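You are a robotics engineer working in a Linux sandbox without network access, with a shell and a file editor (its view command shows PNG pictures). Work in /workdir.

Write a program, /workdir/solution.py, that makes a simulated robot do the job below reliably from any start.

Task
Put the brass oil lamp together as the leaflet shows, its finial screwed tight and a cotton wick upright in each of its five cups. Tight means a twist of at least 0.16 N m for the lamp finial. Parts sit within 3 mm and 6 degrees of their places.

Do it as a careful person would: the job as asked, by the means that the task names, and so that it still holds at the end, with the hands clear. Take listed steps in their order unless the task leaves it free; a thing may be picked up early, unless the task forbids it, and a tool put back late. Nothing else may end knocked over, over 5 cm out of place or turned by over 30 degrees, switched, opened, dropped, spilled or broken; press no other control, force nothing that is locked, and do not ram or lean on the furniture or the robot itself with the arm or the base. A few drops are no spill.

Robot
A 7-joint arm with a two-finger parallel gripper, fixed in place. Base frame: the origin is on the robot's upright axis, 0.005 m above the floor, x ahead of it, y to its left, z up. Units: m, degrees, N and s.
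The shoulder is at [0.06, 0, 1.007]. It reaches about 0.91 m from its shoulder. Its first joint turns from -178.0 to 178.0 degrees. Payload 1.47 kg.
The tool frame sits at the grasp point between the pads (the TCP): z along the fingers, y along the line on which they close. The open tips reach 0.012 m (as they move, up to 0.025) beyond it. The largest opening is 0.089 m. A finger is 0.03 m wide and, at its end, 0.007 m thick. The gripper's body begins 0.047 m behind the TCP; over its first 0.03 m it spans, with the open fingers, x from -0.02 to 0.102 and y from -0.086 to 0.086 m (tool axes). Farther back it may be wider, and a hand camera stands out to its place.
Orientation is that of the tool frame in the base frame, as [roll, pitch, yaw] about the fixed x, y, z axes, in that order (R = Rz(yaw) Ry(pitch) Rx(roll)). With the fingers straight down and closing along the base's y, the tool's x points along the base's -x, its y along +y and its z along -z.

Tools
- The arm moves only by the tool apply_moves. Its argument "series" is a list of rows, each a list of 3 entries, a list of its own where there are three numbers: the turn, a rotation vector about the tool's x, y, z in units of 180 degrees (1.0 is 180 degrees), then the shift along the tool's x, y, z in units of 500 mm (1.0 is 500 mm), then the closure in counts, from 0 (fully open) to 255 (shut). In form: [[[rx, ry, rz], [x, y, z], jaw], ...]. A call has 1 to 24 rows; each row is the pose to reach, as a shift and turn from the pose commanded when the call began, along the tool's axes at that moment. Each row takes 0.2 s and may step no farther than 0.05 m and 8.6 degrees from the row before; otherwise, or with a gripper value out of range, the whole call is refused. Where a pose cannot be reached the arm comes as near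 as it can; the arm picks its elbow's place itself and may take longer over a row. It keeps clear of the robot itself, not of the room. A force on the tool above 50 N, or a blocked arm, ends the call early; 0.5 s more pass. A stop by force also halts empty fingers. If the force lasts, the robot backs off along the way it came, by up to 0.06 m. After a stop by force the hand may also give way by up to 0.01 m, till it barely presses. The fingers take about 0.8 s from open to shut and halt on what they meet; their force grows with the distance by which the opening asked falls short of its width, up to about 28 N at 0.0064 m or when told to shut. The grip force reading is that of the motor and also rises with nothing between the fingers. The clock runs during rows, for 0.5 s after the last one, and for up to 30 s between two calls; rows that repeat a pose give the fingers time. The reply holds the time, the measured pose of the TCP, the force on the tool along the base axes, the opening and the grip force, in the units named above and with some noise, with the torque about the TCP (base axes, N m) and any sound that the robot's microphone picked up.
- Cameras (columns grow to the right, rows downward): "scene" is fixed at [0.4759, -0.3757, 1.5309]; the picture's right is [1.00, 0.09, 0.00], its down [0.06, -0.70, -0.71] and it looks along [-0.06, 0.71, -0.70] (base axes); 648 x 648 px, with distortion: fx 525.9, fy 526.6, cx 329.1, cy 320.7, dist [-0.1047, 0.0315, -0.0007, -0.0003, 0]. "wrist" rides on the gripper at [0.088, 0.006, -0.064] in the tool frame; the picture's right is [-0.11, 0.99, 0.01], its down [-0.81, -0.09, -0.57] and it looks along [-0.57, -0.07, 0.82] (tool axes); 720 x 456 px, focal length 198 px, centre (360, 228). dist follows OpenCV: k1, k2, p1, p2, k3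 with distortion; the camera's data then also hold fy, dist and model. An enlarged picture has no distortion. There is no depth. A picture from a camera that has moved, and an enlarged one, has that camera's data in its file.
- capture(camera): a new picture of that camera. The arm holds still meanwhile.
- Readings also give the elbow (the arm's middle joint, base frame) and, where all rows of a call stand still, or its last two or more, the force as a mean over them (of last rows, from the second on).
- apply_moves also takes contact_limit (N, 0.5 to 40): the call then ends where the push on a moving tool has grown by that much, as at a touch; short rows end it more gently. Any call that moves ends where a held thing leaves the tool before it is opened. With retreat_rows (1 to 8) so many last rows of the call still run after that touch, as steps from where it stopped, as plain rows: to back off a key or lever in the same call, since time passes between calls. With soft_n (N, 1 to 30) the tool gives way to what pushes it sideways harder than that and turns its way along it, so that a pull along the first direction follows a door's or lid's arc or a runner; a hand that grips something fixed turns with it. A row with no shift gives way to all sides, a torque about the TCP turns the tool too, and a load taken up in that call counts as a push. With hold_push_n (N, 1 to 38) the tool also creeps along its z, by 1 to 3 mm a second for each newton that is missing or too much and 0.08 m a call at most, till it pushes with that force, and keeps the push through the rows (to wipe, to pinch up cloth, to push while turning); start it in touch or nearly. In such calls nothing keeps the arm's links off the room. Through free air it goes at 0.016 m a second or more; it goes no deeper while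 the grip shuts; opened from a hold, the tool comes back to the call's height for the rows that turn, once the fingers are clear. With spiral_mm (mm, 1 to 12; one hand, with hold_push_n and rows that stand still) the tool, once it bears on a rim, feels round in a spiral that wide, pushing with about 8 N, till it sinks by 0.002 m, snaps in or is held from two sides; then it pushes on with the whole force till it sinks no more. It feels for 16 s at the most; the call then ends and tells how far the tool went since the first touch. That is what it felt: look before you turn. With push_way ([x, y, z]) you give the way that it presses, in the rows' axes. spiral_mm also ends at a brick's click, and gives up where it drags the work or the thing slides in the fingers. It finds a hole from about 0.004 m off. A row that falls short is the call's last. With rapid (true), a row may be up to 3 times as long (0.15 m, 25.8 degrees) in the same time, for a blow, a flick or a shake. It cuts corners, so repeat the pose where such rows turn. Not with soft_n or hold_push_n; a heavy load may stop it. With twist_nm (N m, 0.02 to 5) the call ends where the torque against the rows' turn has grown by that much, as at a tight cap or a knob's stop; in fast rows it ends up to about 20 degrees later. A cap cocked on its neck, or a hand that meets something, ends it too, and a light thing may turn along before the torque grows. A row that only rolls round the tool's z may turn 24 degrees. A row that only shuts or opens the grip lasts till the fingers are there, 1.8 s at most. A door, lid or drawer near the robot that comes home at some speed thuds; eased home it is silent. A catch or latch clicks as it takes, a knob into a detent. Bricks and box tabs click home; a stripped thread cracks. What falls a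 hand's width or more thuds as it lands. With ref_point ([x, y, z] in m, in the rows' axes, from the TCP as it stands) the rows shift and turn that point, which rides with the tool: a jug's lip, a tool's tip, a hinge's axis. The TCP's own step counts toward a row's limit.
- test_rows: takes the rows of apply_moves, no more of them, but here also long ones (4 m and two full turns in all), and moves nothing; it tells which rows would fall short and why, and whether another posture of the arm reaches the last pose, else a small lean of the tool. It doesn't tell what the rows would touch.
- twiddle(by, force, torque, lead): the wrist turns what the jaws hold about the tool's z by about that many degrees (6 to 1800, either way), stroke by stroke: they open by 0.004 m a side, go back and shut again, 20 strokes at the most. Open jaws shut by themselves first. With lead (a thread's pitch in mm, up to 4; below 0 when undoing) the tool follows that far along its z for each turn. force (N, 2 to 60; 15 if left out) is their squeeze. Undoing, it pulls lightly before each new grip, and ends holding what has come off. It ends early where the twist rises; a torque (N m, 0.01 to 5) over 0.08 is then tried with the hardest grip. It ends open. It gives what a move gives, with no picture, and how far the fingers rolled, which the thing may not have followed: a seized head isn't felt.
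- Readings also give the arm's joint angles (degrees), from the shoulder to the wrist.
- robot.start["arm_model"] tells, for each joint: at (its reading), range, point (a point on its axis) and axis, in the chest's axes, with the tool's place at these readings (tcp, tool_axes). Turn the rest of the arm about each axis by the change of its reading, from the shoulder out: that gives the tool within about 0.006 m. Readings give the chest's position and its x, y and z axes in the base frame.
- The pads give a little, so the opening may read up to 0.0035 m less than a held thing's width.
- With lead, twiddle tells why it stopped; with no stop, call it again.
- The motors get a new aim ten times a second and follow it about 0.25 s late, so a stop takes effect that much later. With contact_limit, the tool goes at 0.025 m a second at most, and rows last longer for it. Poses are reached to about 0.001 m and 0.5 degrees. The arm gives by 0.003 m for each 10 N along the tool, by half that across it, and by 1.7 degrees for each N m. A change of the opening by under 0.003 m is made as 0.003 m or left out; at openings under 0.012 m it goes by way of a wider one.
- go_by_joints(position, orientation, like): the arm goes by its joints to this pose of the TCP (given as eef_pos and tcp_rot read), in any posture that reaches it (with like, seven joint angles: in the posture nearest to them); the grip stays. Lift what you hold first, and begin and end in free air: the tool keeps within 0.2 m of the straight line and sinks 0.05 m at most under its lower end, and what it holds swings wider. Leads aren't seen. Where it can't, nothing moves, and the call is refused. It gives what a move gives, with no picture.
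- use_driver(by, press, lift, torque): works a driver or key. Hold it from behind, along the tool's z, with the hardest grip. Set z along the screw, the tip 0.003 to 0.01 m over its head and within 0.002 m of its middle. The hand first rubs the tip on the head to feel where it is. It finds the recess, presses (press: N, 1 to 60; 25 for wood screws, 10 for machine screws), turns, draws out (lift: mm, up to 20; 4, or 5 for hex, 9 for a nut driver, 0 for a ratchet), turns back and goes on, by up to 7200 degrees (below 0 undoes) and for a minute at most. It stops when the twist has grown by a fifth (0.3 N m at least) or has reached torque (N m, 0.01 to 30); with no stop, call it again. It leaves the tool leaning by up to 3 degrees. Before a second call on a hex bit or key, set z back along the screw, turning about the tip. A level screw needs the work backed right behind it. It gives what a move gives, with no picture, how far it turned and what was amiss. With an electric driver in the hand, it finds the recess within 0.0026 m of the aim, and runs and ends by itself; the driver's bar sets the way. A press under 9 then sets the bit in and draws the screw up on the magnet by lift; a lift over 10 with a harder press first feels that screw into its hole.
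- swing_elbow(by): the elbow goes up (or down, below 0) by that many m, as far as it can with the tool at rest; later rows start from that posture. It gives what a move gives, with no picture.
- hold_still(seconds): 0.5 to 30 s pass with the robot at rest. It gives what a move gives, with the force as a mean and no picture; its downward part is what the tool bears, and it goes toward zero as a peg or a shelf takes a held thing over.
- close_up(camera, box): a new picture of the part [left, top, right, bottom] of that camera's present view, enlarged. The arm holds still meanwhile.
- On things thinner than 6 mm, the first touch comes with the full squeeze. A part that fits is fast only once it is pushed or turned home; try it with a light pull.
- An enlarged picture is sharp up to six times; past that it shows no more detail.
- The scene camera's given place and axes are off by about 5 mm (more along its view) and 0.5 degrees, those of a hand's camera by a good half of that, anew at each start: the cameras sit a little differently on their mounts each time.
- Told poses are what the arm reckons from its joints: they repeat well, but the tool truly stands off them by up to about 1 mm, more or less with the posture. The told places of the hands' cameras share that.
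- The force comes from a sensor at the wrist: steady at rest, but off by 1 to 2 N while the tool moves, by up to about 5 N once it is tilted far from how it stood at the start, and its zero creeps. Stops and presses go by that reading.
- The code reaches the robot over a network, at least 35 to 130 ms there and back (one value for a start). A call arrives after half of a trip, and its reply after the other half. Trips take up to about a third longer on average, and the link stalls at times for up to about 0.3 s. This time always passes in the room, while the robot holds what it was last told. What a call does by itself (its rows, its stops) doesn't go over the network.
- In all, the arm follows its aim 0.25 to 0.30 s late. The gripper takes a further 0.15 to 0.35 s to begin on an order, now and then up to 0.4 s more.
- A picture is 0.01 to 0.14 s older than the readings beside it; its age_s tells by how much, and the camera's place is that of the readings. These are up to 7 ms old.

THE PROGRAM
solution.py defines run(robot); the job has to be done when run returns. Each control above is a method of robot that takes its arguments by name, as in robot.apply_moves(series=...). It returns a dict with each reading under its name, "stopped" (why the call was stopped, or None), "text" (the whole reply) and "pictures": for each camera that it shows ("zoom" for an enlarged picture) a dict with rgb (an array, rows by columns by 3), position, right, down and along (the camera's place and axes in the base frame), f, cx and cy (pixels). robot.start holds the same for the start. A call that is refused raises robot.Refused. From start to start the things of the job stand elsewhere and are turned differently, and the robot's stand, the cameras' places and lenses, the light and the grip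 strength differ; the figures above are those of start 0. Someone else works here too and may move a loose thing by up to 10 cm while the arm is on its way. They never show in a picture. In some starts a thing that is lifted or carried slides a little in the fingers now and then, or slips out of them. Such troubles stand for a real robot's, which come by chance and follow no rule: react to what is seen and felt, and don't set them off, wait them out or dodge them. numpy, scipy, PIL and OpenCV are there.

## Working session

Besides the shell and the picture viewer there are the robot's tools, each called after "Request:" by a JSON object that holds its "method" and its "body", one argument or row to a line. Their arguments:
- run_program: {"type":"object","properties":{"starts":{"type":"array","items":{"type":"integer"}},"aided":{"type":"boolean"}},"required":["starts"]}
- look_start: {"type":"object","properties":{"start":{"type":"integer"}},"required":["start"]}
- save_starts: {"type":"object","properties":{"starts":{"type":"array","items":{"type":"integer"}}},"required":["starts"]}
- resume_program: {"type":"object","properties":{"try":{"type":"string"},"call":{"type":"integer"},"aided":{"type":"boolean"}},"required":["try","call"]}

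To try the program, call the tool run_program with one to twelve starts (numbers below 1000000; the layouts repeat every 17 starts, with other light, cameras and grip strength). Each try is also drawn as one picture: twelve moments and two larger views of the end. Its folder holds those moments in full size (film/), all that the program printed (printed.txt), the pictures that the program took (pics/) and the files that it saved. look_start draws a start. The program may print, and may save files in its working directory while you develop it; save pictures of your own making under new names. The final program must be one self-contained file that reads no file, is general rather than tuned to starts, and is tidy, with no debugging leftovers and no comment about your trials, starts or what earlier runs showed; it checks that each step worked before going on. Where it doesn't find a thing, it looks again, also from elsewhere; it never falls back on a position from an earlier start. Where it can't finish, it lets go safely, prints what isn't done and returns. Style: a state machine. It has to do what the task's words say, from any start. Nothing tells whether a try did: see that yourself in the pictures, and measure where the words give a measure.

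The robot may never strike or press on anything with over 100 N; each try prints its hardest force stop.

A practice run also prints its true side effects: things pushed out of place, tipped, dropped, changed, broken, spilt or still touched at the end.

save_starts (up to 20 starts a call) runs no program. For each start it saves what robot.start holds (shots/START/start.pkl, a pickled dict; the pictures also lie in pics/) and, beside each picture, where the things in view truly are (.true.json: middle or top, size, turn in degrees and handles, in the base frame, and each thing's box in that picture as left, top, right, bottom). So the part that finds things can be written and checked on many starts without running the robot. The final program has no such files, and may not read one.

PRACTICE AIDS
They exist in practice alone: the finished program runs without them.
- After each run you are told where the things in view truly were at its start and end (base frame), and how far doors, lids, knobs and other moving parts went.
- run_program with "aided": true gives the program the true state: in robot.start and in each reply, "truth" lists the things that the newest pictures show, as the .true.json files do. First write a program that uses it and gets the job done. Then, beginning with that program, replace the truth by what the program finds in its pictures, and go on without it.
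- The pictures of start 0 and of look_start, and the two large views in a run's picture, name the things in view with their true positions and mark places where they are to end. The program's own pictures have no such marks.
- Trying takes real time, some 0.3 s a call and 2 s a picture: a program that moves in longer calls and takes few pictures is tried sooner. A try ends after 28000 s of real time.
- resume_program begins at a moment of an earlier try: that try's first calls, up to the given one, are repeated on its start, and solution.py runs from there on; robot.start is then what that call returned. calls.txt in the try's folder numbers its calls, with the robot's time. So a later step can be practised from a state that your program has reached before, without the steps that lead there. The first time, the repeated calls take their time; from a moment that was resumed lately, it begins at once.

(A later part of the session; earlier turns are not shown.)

```bash
cd /workdir; cat src/f_plan.py src/g_table.py
```

```text
# ---------------------------------------------------------------- choosing grips

class Terrain:
    """Heights of the given point clouds round a place, as seen along the way by which the hand comes
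    and goes. So where the hand clears these heights, its whole way is clear."""
    CELL = 1.5 * MM
    MARGINS = np.array([3, 6, 9, 15, 24, 39, 60]) * MM

    def __init__(self, clouds, centre, floor, way=UP, from_above=None, radius=0.42):
        self.centre, self.way, self.side = centre, way, int(2 * radius / self.CELL)
        self.from_above = from_above       # where a slanted way turns upward, this terrain takes over
        heights = np.full((self.side, self.side), floor, np.float32)
        for cloud in clouds:
            cloud = cloud[abs(self._offsets(cloud)).max(1) < radius - self.MARGINS[-1] - 3 * self.CELL]
            np.maximum.at(heights.ravel(), self._cells(cloud), cloud[:, 2].astype(np.float32))
        self.levels = []
        for growth in np.diff(self.MARGINS, prepend=0):
            heights = cv2.dilate(heights, disc(2 * round(growth / self.CELL) + 1))
            self.levels.append(heights.ravel())

    def _offsets(self, points):
        offsets = points - self.centre
        return offsets[..., :2] - offsets[..., 2:] * self.way[:2]

    def _cells(self, points):
        cells = np.clip(self._offsets(points) / self.CELL + self.side / 2, 0, self.side - 1).astype(np.int32)
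        return cells[..., 0] * self.side + cells[..., 1]

    def room(self, points, gap):
        """For each set of points, the widest sideways margin within which they stay gap above everything."""
        cells, z = self._cells(points), (points[..., 2] - gap).astype(np.float32)
        room = np.zeros(points.shape[:-2])
        for margin, heights in zip(self.MARGINS, self.levels):
            clear = (heights[cells] <= z).all(-1)
            if not clear.any():
                break
            room = np.where(clear, margin, room)
        return room


@dataclass(frozen=True, eq=False)
class Grip:
    held: Thing                # the thing in the tool frame
    width: float
    cost: float
    play: float = 17 * MM      # how much wider than that the fingers open
    doubt: float = 3 * MM      # how much wider than that the thing may turn out

    @property
    def wide(self):
        return self.width + self.play

    @property
    def loose(self):
        return self.width + min(self.play, 10 * MM)

    def tool(self, thing, roll):
        return thing.pose @ Pose(np.zeros(3), turn(UP * roll)) @ self.held.pose.inverse()


@dataclass(frozen=True, eq=False)
class Site:
    """Where the hand takes or leaves a thing, its way up from there, and the arm's posture high above."""
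    thing: Thing
    tool: Pose
    way: np.ndarray
    joints: np.ndarray
    cost: float


@dataclass(frozen=True, eq=False)
class Errand:
    thing: Thing
    grip: Grip
    take: Site
    leave: Site

    @property
    def cost(self):
        return self.grip.cost + self.take.cost + self.leave.cost


@lru_cache(None)
def hand_at(millimetres):
    return Hand(millimetres * MM)


def side_grips(thing, goal, sill):
    """Sound ways to hold a thing with its axis between the pads. The pads stay above what it lies on,
    and at the goal they stay more than sill above its lowest point."""
    heights, radii = thing.shape.silhouette * thing.scale
    x, depth = (v.ravel() * MM for v in np.meshgrid(np.arange(-14, 15, 2), np.arange(-1, 20, 0.5)))
    for band, lean in itertools.product(thing.shape.bands, np.arange(-170, 181, 10) * DEG):
        low, high, width = np.array(band) * MM * thing.scale
        R = tool_axes(0, lean).T
        pad, half = Hand(width).boxes[0]
        places = np.column_stack([x, 0 * x, fingertip(width) - depth]) - R[:, 2] * (low + high) / 2
        spare = np.inf
        for tilt, least in ((thing.tilt, 0), (goal.tilt, sill)):
            slant = min((np.angle(np.exp(1j * (lean + side * tilt))) for side in (1, -1)), key=lambda a: abs(a - 0.3))
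            up = tool_axes(0, slant)[2]
            lowest = places @ up + (thing.shape.cloud @ R.T @ up).min() * thing.scale
            pad_end = min((fingertip(width) - back) * up[2] for back in (0, 18 * MM)) - half[0] * abs(up[0])
            spare = np.minimum(spare, pad_end - lowest - least if -65 < slant / DEG < 105 else 0)
        if spare.max() < 2 * MM:
            continue

        def inset(points):
            return (half[::2] - abs(points[:, ::2] + (places - pad.p)[:, None, ::2])).min(-1)

        bulge = np.flatnonzero(radii > width / 2 + 0.4 * MM)[::2]
        chords = np.sqrt(radii[bulge] ** 2 - width ** 2 / 4) * np.linspace(-1, 1, 15)[:, None]
        wider = (chords[..., None] * R[:, 0] + np.outer(heights[bulge], R[:, 2])).reshape(-1, 3)
        straight = heights[(heights >= low) & (heights <= high) & (radii > width / 2 - 0.4 * MM)]
        insets = inset(np.outer(straight, R[:, 2]))
        span = np.where(insets > 0.5 * MM, straight, 0).max(1) - np.where(insets > 0.5 * MM, straight, 1).min(1)
        sound = (inset(wider) < -0.8 * MM).all(1) & (insets.max(1) > 3 * MM) & (span > 3 * MM) & (spare > 2 * MM)
        cost = (4 / np.clip(insets.max(1) / MM, 1, 11) + 6 / np.clip(span / MM, 1, 12) + 0.3 * (lean / 1.6) ** 2
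                + abs(x) * 5 + 0.3 / np.clip(spare / MM, 1, 6))
        choices = [sound & (spare > least * MM) for least in (2, 5, 8)] + [sound & (x * np.sign(lean) < -9 * MM)]
        for k in {np.where(choice, cost, np.inf).argmin() for choice in choices if choice.any()}:
            yield Grip(thing.at(Pose(places[k], R)), width, cost[k])


def end_grips(thing):
    """Ways to hold a thing by its two ends."""
    face = thing.shape.silhouette[1, [0, -1]].min() * thing.scale
    for side, x, depth in itertools.product((1, -1), np.array([-9, 0, 9]) * MM, np.array([-2, 1, 4, 8]) * MM):
        if depth + 0.6 * face > 4 * MM:
            R = turn([side * 90 * DEG, 0, 0])
            place = np.array([x, 0, fingertip(thing.height) - depth]) - R[:, 2] * thing.height / 2
            yield Grip(thing.at(Pose(place, R)), thing.height, 1.5 + abs(x) * 20 + 15 * MM / (depth + face))


def tray_grips(wick, foot):
    """Ways to take a wick by its ball, however it lies, with the pads' corners closing along the foot's tray."""
    low, high, width = np.array(WICK.bands[0]) * MM * wick.scale
    ball = wick.pose.out(UP * (low + high) / 2)
    out = unit((ball - foot.pose.p) * LEVEL)
    for side, lean, aside in itertools.product((1, -1), np.arange(25, 60, 10) * DEG, np.arange(-4, 4) * MM):
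        R = tool_axes(np.arctan2(side * out[1], side * out[0]), -side * lean)
        corner = Pose(ball + aside * out, R).at_height(foot.pose.p[2] + TRAY_FLOOR * foot.scale + 1.2 * MM)
        tool = corner.shifted(-R @ [side * PAD_HALF_WIDTH, 0, fingertip(width)])
        x, _, z = corner.into(ball)
        inset = min(-side * x, -z)
        if inset > MM:
            yield Grip(wick.at(tool.inverse() @ wick.pose), width, 1 + 8 * MM / inset, doubt=wick.height - width)


def grips_for(thing, goal, sill, foot):
    grips = list(side_grips(thing, goal, sill))
    if min(np.sin(thing.tilt), np.sin(goal.tilt)) > 0.8:
        grips += end_grips(thing)
    if thing.shape is WICK and np.sin(goal.tilt) > 0.8 and norm(thing.middle - foot.pose.p) < foot.radius:
        grips += tray_grips(thing, foot)
    grips += [replace(grip, play=6 * MM, cost=grip.cost + 1.2) for grip in grips]
    return sorted(grips, key=lambda grip: grip.cost)


class Planner:
    """Finds a grip with which the hand can take a thing and leave it at a goal without touching anything else."""
    ROLLS = np.arange(0, 360, 6) * DEG
    PORCH = 0.07               # height over a site at which the hand stops on its way

    def __init__(self, model, table):
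        self.model, self.table = model, table
        self.shunned = []          # poses of the tool at which something went wrong

    def misgivings(self, tools):
        """A cost that grows steeply with how often something went wrong at, over or under each pose."""
        return np.array([sum(norm((bad.p - tool.p) * LEVEL) < 0.03 and abs(bad.R - tool.R).max() < 0.4
                             for bad in self.shunned) for tool in tools]) ** 3

    def aloft(self, tool, held=None):
        """The same pose at the height where the hand and what it holds pass over everything."""
        points = np.vstack([hand_at(30).fingers, hand_at(30).body] + ([held.cloud] if held else []))
        return tool.at_height(self.table.ceiling + 25 * MM - (points @ tool.R[2]).min())

    def ascent(self, tool, way, held):
        """The two poses by which the hand goes aloft: along that way, then straight up, as far as the arm's
        length allows."""
        height = self.aloft(tool, held).p[2]
        porch = tool.shifted(way * min(self.PORCH, height - tool.p[2]))
        return self.model.drawn_in(porch), self.model.drawn_in(porch.at_height(height))

    def site(self, grip, thing, terrain, opening, coming_from):
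        """The best way for the hand, opened that far, to be at thing with this grip; None if there is none."""
        tools = [grip.tool(thing, roll) for roll in self.ROLLS]
        return self.best_site(thing, tools, terrain, (grip.width, opening), coming_from)

    def best_site(self, thing, tools, terrain, openings, coming_from):
        tools, costs = np.array(tools), np.zeros(len(tools))
        shut, hand = (hand_at(round(opening / MM)) for opening in openings)
        for points, gap, least in ((shut.fingers, MM, 3 * MM), (hand.body, 5 * MM, 6 * MM), (hand.fingers, MM, 3 * MM)):
            room = terrain.room(np.array([tool.out(points) for tool in tools]), gap)
            tools, costs = tools[room >= least], (costs + (least + 2 * MM) / (room + 4 * MM))[room >= least]
            if not len(tools):
                return None
        way, terrain = terrain.way, terrain.from_above or terrain
        porches, tops = zip(*(self.ascent(tool, way, thing.at(tool.inverse() @ thing.pose)) for tool in tools))
        joints, strain, links = self.model.postures(tools)
        for poses in [tools] + [[low.shifted(share * (top.p - low.p)) for low, top in zip(porches, tops)]
                                for share in (0, 0.25, 0.5, 0.75, 1)]:
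            lower = joints
            joints, more, links = self.model.postures(poses, lower)
            usable = (abs(joints - lower).max(1) < 35 * DEG) & (terrain.room(links, 55 * MM) >= 60 * MM)
            for k, (pose, tool) in enumerate(zip(poses, tools)):
                if usable[k] and norm((pose.p - tool.p) * LEVEL) > MM:
                    points = np.vstack([pose.out(hand.fingers), pose.out(hand.body), thing.cloud + pose.p - tool.p])
                    usable[k] = terrain.room(points, 10 * MM) >= 15 * MM
            cramped = terrain.room(links, 85 * MM) < 60 * MM
            strain = np.where(usable, np.maximum(strain, more + 1.5 * cramped), np.inf)
        costs += strain + self.misgivings(tools) + 0.12 * norm((joints - coming_from)[:, 4:])
        best = costs.argmin()
        return Site(thing, tools[best], way, joints[best], costs[best]) if costs[best] < np.inf else None

    def route(self, start, start_joints, goal, goal_joints, held):
        """Rows of a sweep round the shoulder, aloft, that ends in the given posture; None if there is none."""
        share = np.linspace(0, 1, 25)
        bearings, reaches = (np.interp(share, (0, 1), measure(np.array([start.p, goal.p])))
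                             for measure in (self.model.bearing, self.model.reach))
        near = start_joints + share[:, None] * (goal_joints - start_joints)
        least = np.angle(complex(*goal.R[:2, 1]) * complex(*start.R[:2, 1]).conjugate())
        best, lowest = None, np.inf
        for spin, detour in itertools.product((least, least - np.copysign(2 * np.pi, least)),
                                              (0, -0.06, 0.06, -0.12, 0.12, -0.2, 0.2, -0.28)):
            unspun = Pose(goal.p, turn(-UP * spin) @ goal.R)
            poses = []
            for s, bearing, reach in zip(share, bearings, reaches + detour * np.sin(np.pi * share)):
                between = start.toward(unspun, s)
                pose = Pose(self.model.shoulder + reach * heading(bearing), turn(UP * spin * s) @ between.R)
                poses.append(pose.at_height(max(between.p[2], self.aloft(pose, held).p[2])))
            joints, strain, _ = self.model.postures(poses[1:-1], near[1:-1])
            jump = abs(np.diff([start_joints, *joints, goal_joints], axis=0)[:, 3:]).max()
            cost = strain.mean() + 3 * abs(detour) + 0.2 * abs(spin) + jump
            if jump < 40 * DEG and cost < lowest:
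                best, lowest = [start, *poses[1:-1], goal], cost
        return best

    def stopovers(self, start, goal, held, depth=3):
        """Postures between two others such that swinging from one to the next keeps the hand aloft."""
        middle = (start + goal) / 2
        before, pose, after = (self.model.forward(joints)[0] for joints in (start, middle, goal))
        sag = self.aloft(pose, held).p[2] - pose.p[2]
        if depth == 0 or (sag < 8 * MM and norm(pose.p - (before.p + after.p) / 2) < 0.12
                          and abs(goal - start)[4:6].max() < 90 * DEG):
            return []
        middle[5] = np.copysign(max(abs(middle[5]), 25 * DEG), middle[5])     # a straight wrist is singular
        pose = self.model.forward(middle)[0]
        while self.aloft(pose, held).p[2] + 0.01 * depth > pose.p[2] and middle[1] > -60 * DEG:
            middle[1] -= DEG
            pose = self.model.forward(middle)[0]
        return self.stopovers(start, middle, held, depth - 1) + [middle] + self.stopovers(middle, goal, held, depth - 1)

    def plan(self, thing, goals, joints, sill=0.0):
        """The cheapest errand that brings a thing to one of the goals, or None."""
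        here = self.table.terrain(thing.middle, without=thing)
        ends = [(goal, self.table.terrain(goal.middle, without=thing)) for goal in goals]
        starts = [thing, thing.flipped()] if thing.shape.reversible else [thing]
        best = None
        for grip in grips_for(thing, goals[0], sill, self.table.foot):
            if best and grip.cost + 1 > best.cost:
                break
            take = cheapest(self.site(grip, start, here, grip.wide, joints) for start in starts)
            if take and not (best and grip.cost + take.cost > best.cost):
                leave = cheapest(self.site(grip, goal, there, grip.loose, take.joints) for goal, there in ends)
                best = cheapest([best, leave and Errand(thing, grip, take, leave)])
        return best

    def stroke(self, thing, joints):
        """How the shut fingertips, set on a lying thing's crest, can roll it toward open ground:
        their site and their shift, or None."""
        crest = thing.cloud[thing.cloud[:, 2] > thing.cloud[:, 2].max() - 0.5 * MM].mean(0)
        terrain = self.table.terrain(thing.middle, without=thing)
        for roll in self.table.ways_out(thing):
            tools, shift = [], 1.6 * roll                  # the crest runs ahead of the middle
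            start = crest + unit(roll) * (PAD_HALF_WIDTH - 3 * MM) - shift / 2
            for way, lean in itertools.product((roll, -roll), np.arange(-49, 50, 7) * DEG):
                R = tool_axes(np.arctan2(way[1], way[0]), 0) @ turn([lean, 0, 0])
                tools.append(Pose(start - R @ [0, 7 * MM * np.sign(lean), fingertip(0)], R))
            tools = [tool for tool in tools if self.best_site(thing, [tool.shifted(shift)], terrain, (0, 0), joints)]
            site = tools and self.best_site(thing, tools, terrain, (0, 0), joints)
            if site:
                return site, shift
        return None


def first(options):
    return next(filter(None, options), None)


def cheapest(options):
    return min(filter(None, options), key=lambda option: option.cost, default=None)


# ---------------------------------------------------------------- what is known of the table

def overlap(a, b):
    """Whether two things would take up the same space."""
    if norm(a.middle - b.middle) > a.extent + b.extent:
        return False
    small, large = sorted((a, b), key=lambda thing: thing.extent)
    points = large.pose.into(small.cloud + 0.3 * (small.middle - small.cloud)) / large.scale
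    return np.mean(norm(points[:, :2]) < np.interp(points[:, 2], *large.shape.silhouette, 0, 0)) > 0.1


class Table:
    def __init__(self, foot, shoulder):
        self.foot, self.boards, self.leaflet, self.shoulder = foot, [], None, shoulder
        self.loose = []            # things that lie about
        self.phantoms = []         # things that a closer look did not confirm
        self.mounted = []          # things on the lamp, in the foot's frame
        self.column = Lathe([(0, -100), (65, -100), (65, 60), (0, 60)], shoulder / MM).cloud(4 * MM)

    @property
    def z(self):
        return self.foot.pose.p[2]

    @property
    def scale(self):
        return self.foot.scale

    @property
    def lamp(self):
        return [self.foot] + [thing.at(self.foot.pose @ thing.pose) for thing in self.mounted]

    @property
    def stack(self):
        """The foot and the brass parts on it, from the bottom up."""
        return [thing for thing in self.lamp if thing.shape is not WICK]

    @property
    def seat(self):
        """Where the next brass part belongs."""
        return Pose(self.foot.pose.p + UP * (SEAT_HEIGHT * self.scale + sum(thing.height for thing in self.stack[1:])))

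    @property
    def whole_lamp(self):
        """The stack as one thing."""
        lathes = [lathe.placed(self.foot.pose.into(thing.pose.out(lathe.offset * self.scale)) / self.scale)
                  for thing in self.stack for lathe in thing.shape.lathes]
        return replace(self.foot, shape=Shape("lamp", lathes))

    @property
    def cups(self):
        """The floors of the mounted dish's cups."""
        return [floor for thing in self.stack if thing.shape is DISH
                for floor in thing.pose.out((CUP_PLACES + UP * CUP_FLOOR) * self.scale)]

    def mount(self, thing):
        self.mounted.append(thing.at(self.foot.pose.inverse() @ thing.pose))

    def distrust(self, thing):
        """Notes that a thing wasn't in its place. If it was seen clearly there, it has just been moved."""
        if thing.support < 1.1 * SURE:
            self.phantoms.append(thing)

    def clouds(self, without=None):
        clouds = [item.cloud for item in self.boards + self.lamp + self.loose if item is not without]
        return clouds + [self.leaflet.cloud + 1.5 * MM * self.leaflet.pose.R[:, 2]]

    @property
    def ceiling(self):
        leaflet = self.leaflet.corners[:, 2].max() if self.leaflet else self.z + 0.29
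        return max(leaflet, self.foot.top[2] + (FINIAL.height * self.scale if self.cups else 0))

    def terrain(self, centre, without=None):
        """The ground round a place. The way up from it is vertical, but leads outward from under the dish."""
        terrain, offset = Terrain(self.clouds(without) + [self.column], centre, self.z), centre - self.foot.pose.p
        if not self.cups or norm(offset) > self.foot.radius:
            return terrain
        return Terrain([thing.cloud for thing in self.lamp + self.loose if thing is not without],
                       centre, self.z, UP + 0.8 * unit(offset * LEVEL), terrain)

    def could_hold(self, thing):
        """Whether a thing can be there: not afloat, not in the leaflet's stand and not in another thing."""
        forward = unit(self.leaflet.pose.R[:, 2] * [1, 1, 0])
        offset = thing.middle - self.leaflet.points([0, -1])
        in_stand = abs(offset @ self.leaflet.pose.R[:, 0]) < self.leaflet.half[0] + 6 * MM and offset @ forward < 6 * MM
        return (not in_stand and -7 * MM < thing.cloud[:, 2].min() - self.z < 20 * MM
                and not any(overlap(thing, other) for other in self.loose)
                and not any(other.shape is thing.shape and norm(other.middle - thing.middle) < 5 * MM
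                            for other in self.phantoms))

    def free_places(self, thing):
        """On each board, the place for a thing that is most open and easy to reach."""
        others = [other for other in self.loose + [self.foot] if other is not thing]
        for board in self.boards:
            places = board.cloud[board.inset(board.cloud) > thing.extent + 15 * MM]
            room = np.min([norm((places - other.middle)[:, :2]) - other.radius for other in others], 0)
            yield places[(np.minimum(room, 0.13) - 0.3 * abs(norm((places - self.shoulder)[:, :2]) - 0.5)).argmax()]

    def ways_out(self, thing):
        """Shifts by which a lying thing can be rolled to where it has more room, the best first. They keep
        it on its board, and close to the ground between boards and leaflet, which is surely table."""
        if np.sin(thing.tilt) < 0.7:
            return []
        points, floor = np.vstack(self.clouds(thing)), thing.cloud[:, 2].min() + 6 * MM
        shifts = np.outer([0, 8, -8, 16, -16, 28, -28], MM * unit(np.cross(UP, thing.axis)))
        places = thing.middle + shifts
        room = np.minimum(KDTree(points[points[:, 2] > floor, :2]).query(places[:, :2])[0], thing.radius + 0.03)
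        merit = room - 0.15 * norm(places - self.foot.pose.p) - 0.1 * norm(shifts)
        sides = ConvexHull(np.vstack([slab.corners for slab in self.boards + [self.leaflet]])[:, :2]).equations
        margins = [25 * MM - (places[:, :2] @ sides[:, :2].T + sides[:, 2]).max(1)]
        margins += [board.inset(places) - thing.radius for board in self.boards_under(thing)]
        sound = np.all([margin >= min(margin[0], 0) for margin in margins], 0) & (merit > merit[0])
        return shifts[sound][np.argsort(-merit[sound])]

    def boards_under(self, thing):
        return [board for board in self.boards
                if board.inset(thing.middle) > -thing.extent and thing.cloud[:, 2].min() > board.middle[2] - 6 * MM]

    def teeters(self, thing):
        """Whether a thing lies so near a board's edge that any jolt may send it rolling off."""
        heights, radii = thing.shape.silhouette * thing.scale
        balance = thing.pose.out(UP * np.average(heights, weights=radii ** 2))
        return np.sin(thing.tilt) > 0.5 and any(board.inset(balance) < 6 * MM for board in self.boards_under(thing))

    def ground(self, points):
        """The height of the table, a board or the foot's tray under each point."""
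        tray = self.z + TRAY_FLOOR * self.scale * (norm((points - self.foot.pose.p)[..., :2]) < 0.85 * self.foot.radius)
        return np.max([tray] + [board.middle[2] * (board.inset(points) > 2 * MM) for board in self.boards], 0)

    def grounded(self, thing):
        """The thing set exactly onto what it rests on, if it was seen nearly so or sunk into it."""
        if np.sin(thing.tilt) < 2.5 * DEG * thing.roughness / Shape.roughness:
            thing = thing.at(thing.pose.turned(swing(thing.axis, UP * thing.axis[2]), thing.middle))
        ground = self.ground(thing.cloud)
        gap = min((thing.cloud[:, 2] - ground).min(), thing.cloud[:, 2].min() - ground.max(), key=abs)
        sunk = gap < 0 and self.ground(thing.middle) == ground.max()
        return thing.at(thing.pose.shifted(-UP * gap)) if abs(gap) < 4 * MM or sunk else thing
```

```bash
cd /workdir; cat src/h_find.py src/i_scout.py
```

```text
# ---------------------------------------------------------------- finding things in pictures

BOARD_HALF = np.array([0.121, 0.150])
BOARD_THICKNESS = 12 * MM
LEAFLET_HALF = np.array([0.2, 0.1433])
LEAFLET_SLOPE = 60 * DEG
LEAFLET_LIFT = 6.5 * MM        # of its lower edge, by its stand
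LEAFLET_RULING = (*((-0.96, y, 0.96, y) for y in (0.796, 0.213, -0.372, -0.954)),
                  *((x, -0.954, x, 0.796) for x in (-0.96, -0.48, 0.96)),
                  *((x, -0.372, x, 0.796) for x in (0, 0.48)), (0.24, -0.954, 0.24, -0.372))
STEM_ICONS = ((-0.052, 0.735), (0.428, 0.735), (0.908, 0.735), (-0.532, 0.151), (-0.052, 0.151))
ICON_ELEVATION = 32 * DEG


def find_foot(guess, views, span):
    step = max(span / 50, 3 * MM)
    guess = sweep(guess, views[:1], span, step)
    sized = (sweep(replace(guess, scale=scale), views[:1], 4 * step, 2 * MM) for scale in np.arange(0.86, 1.15, 0.02))
    return likeliest(fit(foot, views, 3 * MM, shift=(0.02, 0.02, 0), tilt=0.01, size=0.05, slack=0)
                     for foot in likeliest(sized, 5))


def fit_board(board, views, reach):
    return fit(board, views, reach, shift=(0.03, 0.03, 0), tilt=(0, 0, 0.3), size=0.1)


def refit_board(board, views):
    """A shadow or the wood's grain may have been taken for a side, so it also tries each side elsewhere."""
    for side in np.array([(0, 1), (0, -1), (1, 0), (-1, 0)]):
        guesses = (board.at(board.pose.shifted(board.pose.R[:, :2] @ side * half)).grown(abs(side) * half / board.half)
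                   for half in np.arange(-28, 29, 7) * MM)
        board = fit_board(likeliest(fit_board(guess, views, 8 * MM) for guess in guesses), views, 4 * MM)
    return board


def find_boards(table, view):
    """The boards round the foot that the table does not list yet."""
    boards = list(table.boards)
    guesses = [likeliest(sweep(Slab(Pose(place, turn(UP * yaw)), BOARD_HALF), [view], 0.17, 10 * MM)
                         for yaw in np.arange(0, 180, 6) * DEG)
               for place in ring(table.foot.pose.p + UP * BOARD_THICKNESS, 0.29)[::2]]
    for board in likeliest((refit_board(fit_board(guess, [view], 15 * MM), [view]) for guess in guesses), 6):
        wooden = sample(view.warmth, view.project(board.cloud)[None]).mean() > 0.6
        if board.support > SURE and wooden and all(other.inset(board.middle) < -0.08 for other in boards):
            boards.append(board)
    return boards[len(table.boards):]


def find_leaflet(table, view, place, facing):
    """What looks most like the leaflet within 0.3 m of place, turned roughly toward that azimuth."""
    def standing(place, R, size):
        height = table.z + LEAFLET_LIFT + size * LEAFLET_HALF[1] * np.sin(LEAFLET_SLOPE)
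        return Slab(Pose(place, R).at_height(height), size * LEAFLET_HALF, LEAFLET_RULING, pale=True)

    turns = (turn(UP * (facing + yaw)) @ turn([LEAFLET_SLOPE, 0, 0]) for yaw in np.arange(40, 141, 4) * DEG)
    guesses = likeliest((sweep(standing(place, R, 1), [view], 0.3, 6 * MM) for R in turns), 3)
    guesses = likeliest((sweep(standing(guess.middle, guess.pose.R, size), [view], 0.02, 2 * MM)
                         for guess in guesses for size in np.arange(0.92, 1.09, 0.02)), 8)
    return likeliest(refit_leaflet(table, guess, view) for guess in guesses)


def refit_leaflet(table, leaflet, view):
    """One picture leaves its distance open; that follows from its standing on the table."""
    eye = view.pose.p
    leaflet = fit(leaflet, [view], 4 * MM, shift=(0.03, 0.03, MM), tilt=(0, 0, 0.3), size=0.01)
    stretch = (table.z + LEAFLET_LIFT - eye[2]) / (leaflet.points([0, -1])[2] - eye[2]) - 1
    return leaflet.at(leaflet.pose.shifted(stretch * (leaflet.middle - eye))).grown(stretch)


def outline_widths(mask):
    """The widths of a figure at even steps from top to bottom, as shares of its height."""
    widths = mask.sum(1)[mask.any(1)]
    return np.interp(np.linspace(0.03, 0.97, 24), np.linspace(0, 1, len(widths)), widths) / len(widths)


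def read_stem_order(leaflet, view):
    """The stem's parts in the order of the leaflet's icons, or None if these aren't clear."""
    x, y = np.meshgrid(np.linspace(-1, 1, 240), np.linspace(1, -1, 240))
    icons, drawings = [], []
    for icon in STEM_ICONS:
        window = view.project(leaflet.points(icon + np.dstack([x, y]) * 14 * MM / leaflet.half))
        red, _, blue = cv2.split(cv2.GaussianBlur(sample(view.rgb, window).astype(np.float32), (0, 0), 1.5))
        yellow = red / (np.median(red) + 1) - blue / (np.median(blue) + 1)
        labels, _ = ndimage.label(yellow > np.percentile(yellow, [30, 95]).mean())
        if not labels.any():
            return None
        icons.append(outline_widths(ndimage.binary_fill_holes(labels == np.bincount(labels[labels > 0]).argmax())))
    for shape in STEM:
        heights, radii = shape.silhouette / 0.06
        depths = (y[..., None] - heights * np.cos(ICON_ELEVATION)) / np.sin(ICON_ELEVATION)
        drawings.append(outline_widths((np.hypot(x[..., None], depths) < radii).any(2)))
    mismatch = ((np.array(icons)[:, None] - drawings) ** 2).mean(2)
    steps, parts = linear_sum_assignment(mismatch)
    TRACE("icons", mismatch)
    return [STEM[part] for part in parts] if mismatch[steps, parts].max() < 0.03 else None


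def blobs(view, size, half=256):
    """Pixels with edges of all directions close by, and how clear the faintest of these are."""
    for cell in np.ndindex(*(view.size // (2 * half) + 1)):
        middle = (2 * np.array(cell) + 1) * half
        part = view.cropped(middle, half + 2 * size)
        maps = cv2.dilate(part.edge_maps(0), np.ones((size, size), np.uint8))[::2, ::2]
        clarity = cv2.GaussianBlur(np.sort(maps, 2)[..., :3].mean(2) / 255, (0, 0), size / 6)
        for row, column in np.argwhere((clarity > 0.7) & (clarity >= cv2.dilate(clarity, disc(size // 2)))):
            pixel = 2 * np.array([column, row]) + view.centre - part.centre
            if abs(pixel - middle).max() <= half:
                yield pixel, clarity[row, column]


def poses_at(thing, place, tilts):
    """A thing resting at place in every way that it can with these tilts."""
    for tilt in np.radians(tilts):
        if tilt <= np.pi / 2 or not thing.shape.reversible:
            count = 1 + int(18 * np.sin(tilt))
            for azimuth in np.arange(count) * 2 * np.pi / count:
                yield from rolls_of(thing.resting(place, tilt, azimuth))


def rolls_of(thing, step=8):
    """The turns of a thing about its own axis that look different, so many degrees apart."""
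    return [thing.at(thing.pose @ Pose(np.zeros(3), turn(UP * roll)))
            for roll in np.arange(0, 72, step if thing.shape is DISH else 72) * DEG]


def best_roll(thing, views):
    return likeliest(sweep(guess, views, 0, MM) for guess in rolls_of(thing, 1))


def paleness(thing, views):
    """What share of a thing looks like cotton, in the view that shows most of that."""
    return 1 - min(sample(view.warmth, view.project(thing.cloud)[None]).mean() for view in views)


def recognise(guesses, views, span, known, lifts=(0.0, BOARD_THICKNESS)):
    """The guess that the pictures bear out best, moved to its place."""
    near = [thing for thing in known if norm(thing.middle - guesses[0].middle) < thing.radius + 0.17]
    swept = likeliest((sweep(guess, views, span + 0.7 * guess.radius, 3 * MM, lifts, near) for guess in guesses), 99)
    tried = swept[:3] + [guess for k, guess in enumerate(swept) if k > 2 and guess.support > 0.8 * swept[0].support
                         and sum(other.shape is guess.shape for other in swept[:k]) < 2]
    best = likeliest(fit(sweep(guess, views, 3 * MM, MM, np.arange(-6, 7, 2) * MM), views, hidden_by=near, in_sight=0.5)
                     for guess in tried)
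    best = fit(best_roll(best, views), views, 1.5 * MM, hidden_by=near, in_sight=0.5)
    easily_mimicked = best.pale and best.tilt > 30 * DEG
    return replace(best, support=best.support * (0.8 if easily_mimicked else 1.0))


@dataclass(eq=False)
class Spot:
    """A place where one of two views shows something, and what that seems to be."""
    place: np.ndarray
    clarity: float
    view: View
    views: list
    thing: Thing = None

    @property
    def support(self):
        return self.thing.support if self.thing else 0.0

    def explained_by(self, things):
        around = ring(self.place, 7 * MM)
        return any(np.any(thing.crossings(around, unit(self.view.pose.p - around)), 0).mean() > 0.5 for thing in things)


def find_spots(table, views, centre, radius):
    spots = [Spot(view.on_level(pixel, table.z + 22 * MM), clarity, view, views) for view in views
             for pixel, clarity in blobs(view, int(24 * MM * view.focal[0] / norm(centre - view.pose.p)))]
    return [spot for spot in spots
            if norm(spot.place - centre) < radius and all(view.shows(spot.place[None])[0] for view in views)]


def name_spots(table, spots, wanted, on_foot=False):
    """Adds the wanted shapes to the table's loose things as far as they are at the spots. Plain
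    cases are settled first; odd poses and faint outlines count only for what is then still missing."""
    wanted = list(wanted)

    def examine(spot, odd):
        known = table.lamp + table.loose + [table.leaflet]
        place = np.append(spot.place[:2], table.z)
        guesses = [] if spot.explained_by(known[1:] if on_foot else known) else [
            guess for shape in dict.fromkeys(wanted)
            for guess in poses_at(Thing(shape, Pose(place), table.scale), place, shape.odd_tilts if odd else shape.tilts)]
        if guesses:
            thing = recognise(guesses, [view.around(spot.place, 0.15) for view in spot.views], 14 * MM, known)
            TRACE(spot, thing, odd)
            if table.could_hold(thing) and (not spot.thing or spot.thing.shape not in wanted
                                            or thing.support > 1.15 * spot.support):
                spot.thing = thing

    def settle(spot, least):
        if spot.support > least and spot.thing.shape in wanted and table.could_hold(spot.thing):
            table.loose.append(table.grounded(spot.thing))
            wanted.remove(spot.thing.shape)

    spots = sorted(spots, key=lambda spot: -spot.clarity)
    for odd in (False, True):
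        for spot in spots:
            if not odd or spot.clarity > 0.85 or spot.support > LIKELY:
                examine(spot, odd)
                settle(spot, SURE)
    for spot in likeliest(spots, len(spots)):
        settle(spot, LIKELY)


# ---------------------------------------------------------------- getting about and looking

ROUGH_TABLE_HEIGHT = 0.74      # of an ordinary table; it only aims the first look
REDDEST_WHITE = 0.15           # the redness of paper in very warm light
PARTS = STEM + (DISH, FINIAL) + (WICK,) * len(CUP_PLACES)


class Mover:
    """Takes the hand, and what it holds, from place to place over the top of everything."""

    def __init__(self, arm, table):
        self.arm, self.planner = arm, Planner(arm.model, table)
        self.way = UP              # by which the hand leaves its present place

    def rise(self):
        porch, top = self.planner.ascent(self.arm.aim, self.way, self.arm.held)
        if top.p[2] > self.arm.aim.p[2] + 2 * MM:
            self.arm.move(porch, top)
        self.way = UP

    def go_over(self, site):
        """Travels to aloft over a site; returns the pose at which to stop on the way down."""
        porch, top = self.planner.ascent(site.tool, site.way, self.arm.held)
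        self.travel(top, site.joints)
        self.way = site.way
        return porch

    def travel(self, tool, joints):
        arm = self.arm
        self.rise()
        route = arm.held and self.planner.route(arm.aim, arm.joints, tool, joints, arm.held)
        if route:
            arm.move(*route[1:])
            return
        try:
            self.swing(tool, joints)
        except Refusal:
            TRACE("refused", (np.degrees(arm.joints).round(), np.degrees(joints).round()))
            self.planner.shunned.append(tool)
            self.relax(arm.joints[0])
            self.relax(joints[0])
            self.swing(tool, joints)

    def swing(self, tool, joints):
        """Changes the arm's posture aloft. Where the robot declines to do so with a load, rows lead it there."""
        arm, forward = self.arm, self.arm.model.forward
        stopovers = self.planner.stopovers(arm.joints, joints, arm.held)
        for pose, posture in [(forward(stopover)[0], stopover) for stopover in stopovers] + [(tool, joints)]:
            try:
                arm.swing_to(pose, posture)
            except Refusal:
                if not arm.held:
                    raise
                arm.move(*(forward(between)[0] for between in np.linspace(arm.joints, posture, 12)[1:-1]), pose)

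    def relax(self, bearing):
        """Takes up an easy posture, aloft, at that bearing."""
        tool = Pose(self.arm.model.shoulder + 0.5 * heading(bearing), tool_axes(bearing, 0))
        tool = self.planner.aloft(tool, self.arm.held).shifted(UP * 0.06)
        self.swing(tool, self.arm.model.postures([tool])[0][0])

    def go_to_easiest(self, tools, drawbacks):
        """Travels to one of several poses, raised where need be; returns its index."""
        tools = [tool.at_height(max(tool.p[2], self.planner.aloft(tool, self.arm.held).p[2])) for tool in tools]
        joints, strain, _ = self.arm.model.postures(tools)
        best = np.argmin(strain + drawbacks + self.planner.misgivings(tools))
        if strain[best] == np.inf:
            raise Setback("a pose is out of reach")
        self.travel(tools[best], joints[best])
        return best

    def look_from(self, eye, target, azimuth=None):
        """Brings the camera to eye, or as near to that as is easy for the arm."""
        out, shifts = heading(self.arm.model.bearing(eye)), np.arange(-0.24, 0.25, 0.04)
        self.go_to_easiest([self.arm.viewpoint(eye + shift * out, target, azimuth) for shift in shifts], 15 * abs(shifts))
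        self.arm.rest()


class Scout:
    """Looks round with the empty hand and keeps the table up to date."""

    def __init__(self, mover, table):
        self.mover, self.arm, self.model, self.table = mover, mover.arm, mover.arm.model, table
        self.slants = itertools.cycle((0.0, 0.0, 0.3, -0.3, 0.15))     # vary the viewpoints from one look to the next

    def axes_at(self, point):
        """The level directions away from the shoulder and to the left of that."""
        bearing = self.model.bearing(point)
        return heading(bearing), heading(bearing + 90 * DEG)

    def overviews(self):
        """Wide pictures of the table: the scene camera's, then the hand's from ever other places."""
        yield View.of(self.arm.call("capture", camera="scene")["pictures"]["scene"])
        for bearing in np.radians([20, -20, 60, -60]):
            eye = Pose(self.model.shoulder + 0.48 * heading(bearing)).at_height(self.table.z + 0.55).p
            self.mover.look_from(eye, eye - UP)
            yield self.arm.wide_view()

    def sight_foot(self, guess, offset, azimuth):
        """Looks at the foot from that offset; returns it as seen and the views."""
        base = guess.pose.p
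        self.mover.look_from(base + offset, base + 0.1 * UP, self.model.bearing(base) + azimuth)
        views = [self.arm.photograph(ring(base, guess.radius), 0.035), self.arm.photograph(guess.top, 0.04)]
        foot = fit(find_foot(guess, views, 0.04), views, 1.5 * MM, tilt=0.01, slack=0)
        TRACE("foot", foot, views)
        return foot, views

    def measure_foot(self):
        """Finds the foot. Seen from all round it gives the table's height, the parts' size and the camera's mount."""
        for view in self.overviews():
            foot = find_foot(Thing(FOOT, Pose(view.on_level(view.centre, self.table.z)), 1.0), [view], 0.5)
            left, sightings = self.axes_at(foot.middle)[1], []
            for height, aside, azimuth in ((0.38, 0.2, 90), (0.44, 0.26, 0), (0.44, -0.26, 0),
                                           (0.38, -0.2, -90), (0.42, 0.16, -90)):
                if foot.support > FAINT:
                    foot, views = self.sight_foot(foot, height * UP + aside * left, azimuth * DEG)
                    sightings += [(foot, views)] * (foot.support > LIKELY)
            if len(sightings) == 5:
                self.table.foot, self.arm.mount_error = fit_mount(sightings)
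                return
        raise Setback("the lamp's foot isn't to be seen")

    def read_leaflet(self):
        """Finds the leaflet and returns the stem's parts in its order. Its paper tells what white looks like."""
        base = self.table.foot.pose.p
        for aside in np.radians([0, 35, -35, 70, -70]):
            azimuth = self.model.bearing(base) + aside
            place = base + 0.3 * heading(azimuth)
            self.mover.look_from(base + 0.5 * UP, place + 0.08 * UP, azimuth)
            wide = replace(self.arm.wide_view(), white=REDDEST_WHITE)
            leaflet = find_leaflet(self.table, wide, place, azimuth + np.pi)
            TRACE("leafwide", leaflet, [wide])
            view = self.arm.photograph(leaflet.corners, 0.01, least_zoom=4)
            leaflet = refit_leaflet(self.table, leaflet, view)
            TRACE("leaflet", leaflet, [view])
            order = leaflet.support > SURE and read_stem_order(leaflet, view)
            if order:
                self.table.leaflet = leaflet
                self.arm.whites = {"wrist": wide.redness_of(leaflet), "zoom": view.redness_of(leaflet)}
                return order
        raise Setback("the leaflet can't be read")

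    def find_boards(self):
        base = self.table.foot.pose.p
        out, left = self.axes_at(base)
        for aside in (0, 0.2, -0.2):
            if len(self.table.boards) < 2:
                self.mover.look_from(base + aside * left + 0.56 * UP - 0.04 * out, base + aside * left)
                self.table.boards += find_boards(self.table, self.arm.wide_view())

    def two_views(self, centre, radius):
        """Sharp pictures of a circle round centre from two sides."""
        out, left = self.axes_at(centre)
        reach, across = self.model.reach(centre), unit(left + next(self.slants) * out)
        eyes = [centre + (np.clip(reach, 0.42, 0.56) - reach) * out + side * across + 0.42 * UP for side in (0.13, -0.13)]
        views = []
        for eye in sorted(eyes, key=lambda eye: norm(eye - self.arm.pose.p)):
            self.mover.look_from(eye, centre)
            views.append(self.arm.photograph(ring(centre, radius), 0.01, least_zoom=5))
        return views

    def survey(self, centres, radius):
        """Takes stock anew of the loose things round these places."""
        table, spots = self.table, []
        for centre in sorted(centres, key=lambda centre: norm(centre - self.arm.pose.p)):
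            centre = np.append(centre[:2], table.z)
            views = self.two_views(centre, radius)
            TRACE("pano", (centre, radius), views)
            coarse = [view.halved() for view in views]
            table.boards = [refit_board(board, coarse) if norm(board.corners - centre).max() < radius else board
                            for board in table.boards]
            table.loose = [thing for thing in table.loose if norm(thing.middle - centre) > radius - thing.extent]
            spots += find_spots(table, views, centre, radius)
        name_spots(table, spots, self.missing())

    def search(self, shape, last_seen=None):
        """Surveys the place where something went astray, the boards, the foot's tray and then, for that
        shape, all round."""
        table = self.table
        if last_seen is not None:
            self.survey([last_seen], 0.22)
        if self.missing():
            self.find_boards()
            self.survey([board.middle for board in table.boards], 0.3)
        if self.missing():
            spots = find_spots(table, self.view_lamp(), table.foot.pose.p, table.foot.radius + 0.01)
            name_spots(table, spots, self.missing(), on_foot=True)
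        out, left = self.axes_at(table.foot.middle)
        for aside, ahead in ((0, 0), (0.3, 0.2), (-0.3, 0.2), (0.48, -0.08), (-0.48, -0.08)):
            if all(thing.shape is not shape for thing in table.loose):
                with suppress(Refusal):
                    self.survey([table.foot.middle + aside * left + ahead * out], 0.28)
        TRACE("loose", table.loose)
        TRACE("missing", [shape.name for shape in self.missing()])

    def view_lamp(self):
        """Measures the lamp's place anew, even if it was moved; returns views of it from two sides."""
        table, views = self.table, []
        out, left = self.axes_at(table.foot.middle)

        def portrait(lamp):
            base, top = lamp.pose.p, lamp.pose.p + UP * table.foot.height
            return self.arm.photograph([*ring(base, lamp.radius), *ring(top - 0.03 * UP, 0.075), top + 0.05 * UP],
                                       0.012, least_zoom=4)

        for side in sorted((left, -left), key=lambda side: -side @ self.arm.pose.p):
            self.mover.look_from(table.foot.pose.p + 0.42 * UP + 0.22 * side - 0.03 * out, table.foot.middle)
            lamp = table.whole_lamp
            views.append(portrait(lamp))
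            if fit(lamp, views[-1:], shift=0.02 * LEVEL, tilt=0).support < FAINT:
                lamp = sweep(lamp, [self.arm.wide_view()], 0.12, 3 * MM)
                views[-1] = portrait(lamp)
            lamp = fit(lamp, views, 4 * MM, shift=0.02 * LEVEL, tilt=0)
            if lamp.support > FAINT:
                table.foot = table.foot.at(lamp.pose)
        TRACE("lamp", table.lamp + [replace(table.foot, support=lamp.support)], views)
        return views

    def review_lamp(self, order):
        """Lists as mounted just what is seen in its place. The stem's parts can't come off, so they are seen once."""
        table, views = self.table, self.view_lamp()

        def confirm(shape, pose, least):
            guess = best_roll(Thing(shape, pose, table.scale), views)
            guess = sweep(guess, views, 0, MM, np.arange(14 if shape is FINIAL else 1) * MM)
            seen = fit(guess, views, 2 * MM, shift=2 * MM, tilt=8 * DEG, hidden_by=table.lamp, in_sight=0.3)
            TRACE("confirm", (shape.name[:4], round(seen.support, 2), ((seen.pose.p - pose.p) * 1000).round(1), round(seen.tilt / DEG)) if seen.support > least else round(seen.support, 2))
            if seen.support > least and norm(seen.middle - guess.middle) < 3 * MM and seen.tilt < 6 * DEG:
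                table.mount(seen.at(seen.pose.turned(swing(seen.axis, UP), seen.middle)))
                return True
            return False

        table.mounted = [thing for thing in table.mounted if thing.shape in STEM]
        for shape in order[len(table.mounted):order.index(WICK)]:
            if not confirm(shape, table.seat, FAINT):
                return
        for cup in table.cups:
            confirm(WICK, Pose(cup), LIKELY if paleness(Thing(WICK, Pose(cup), table.scale), views) > 0.4 else 1.1 * SURE)

    def missing(self):
        listed = Counter(thing.shape for thing in self.table.loose + self.table.mounted)
        return list((Counter(PARTS) - listed).elements())
```

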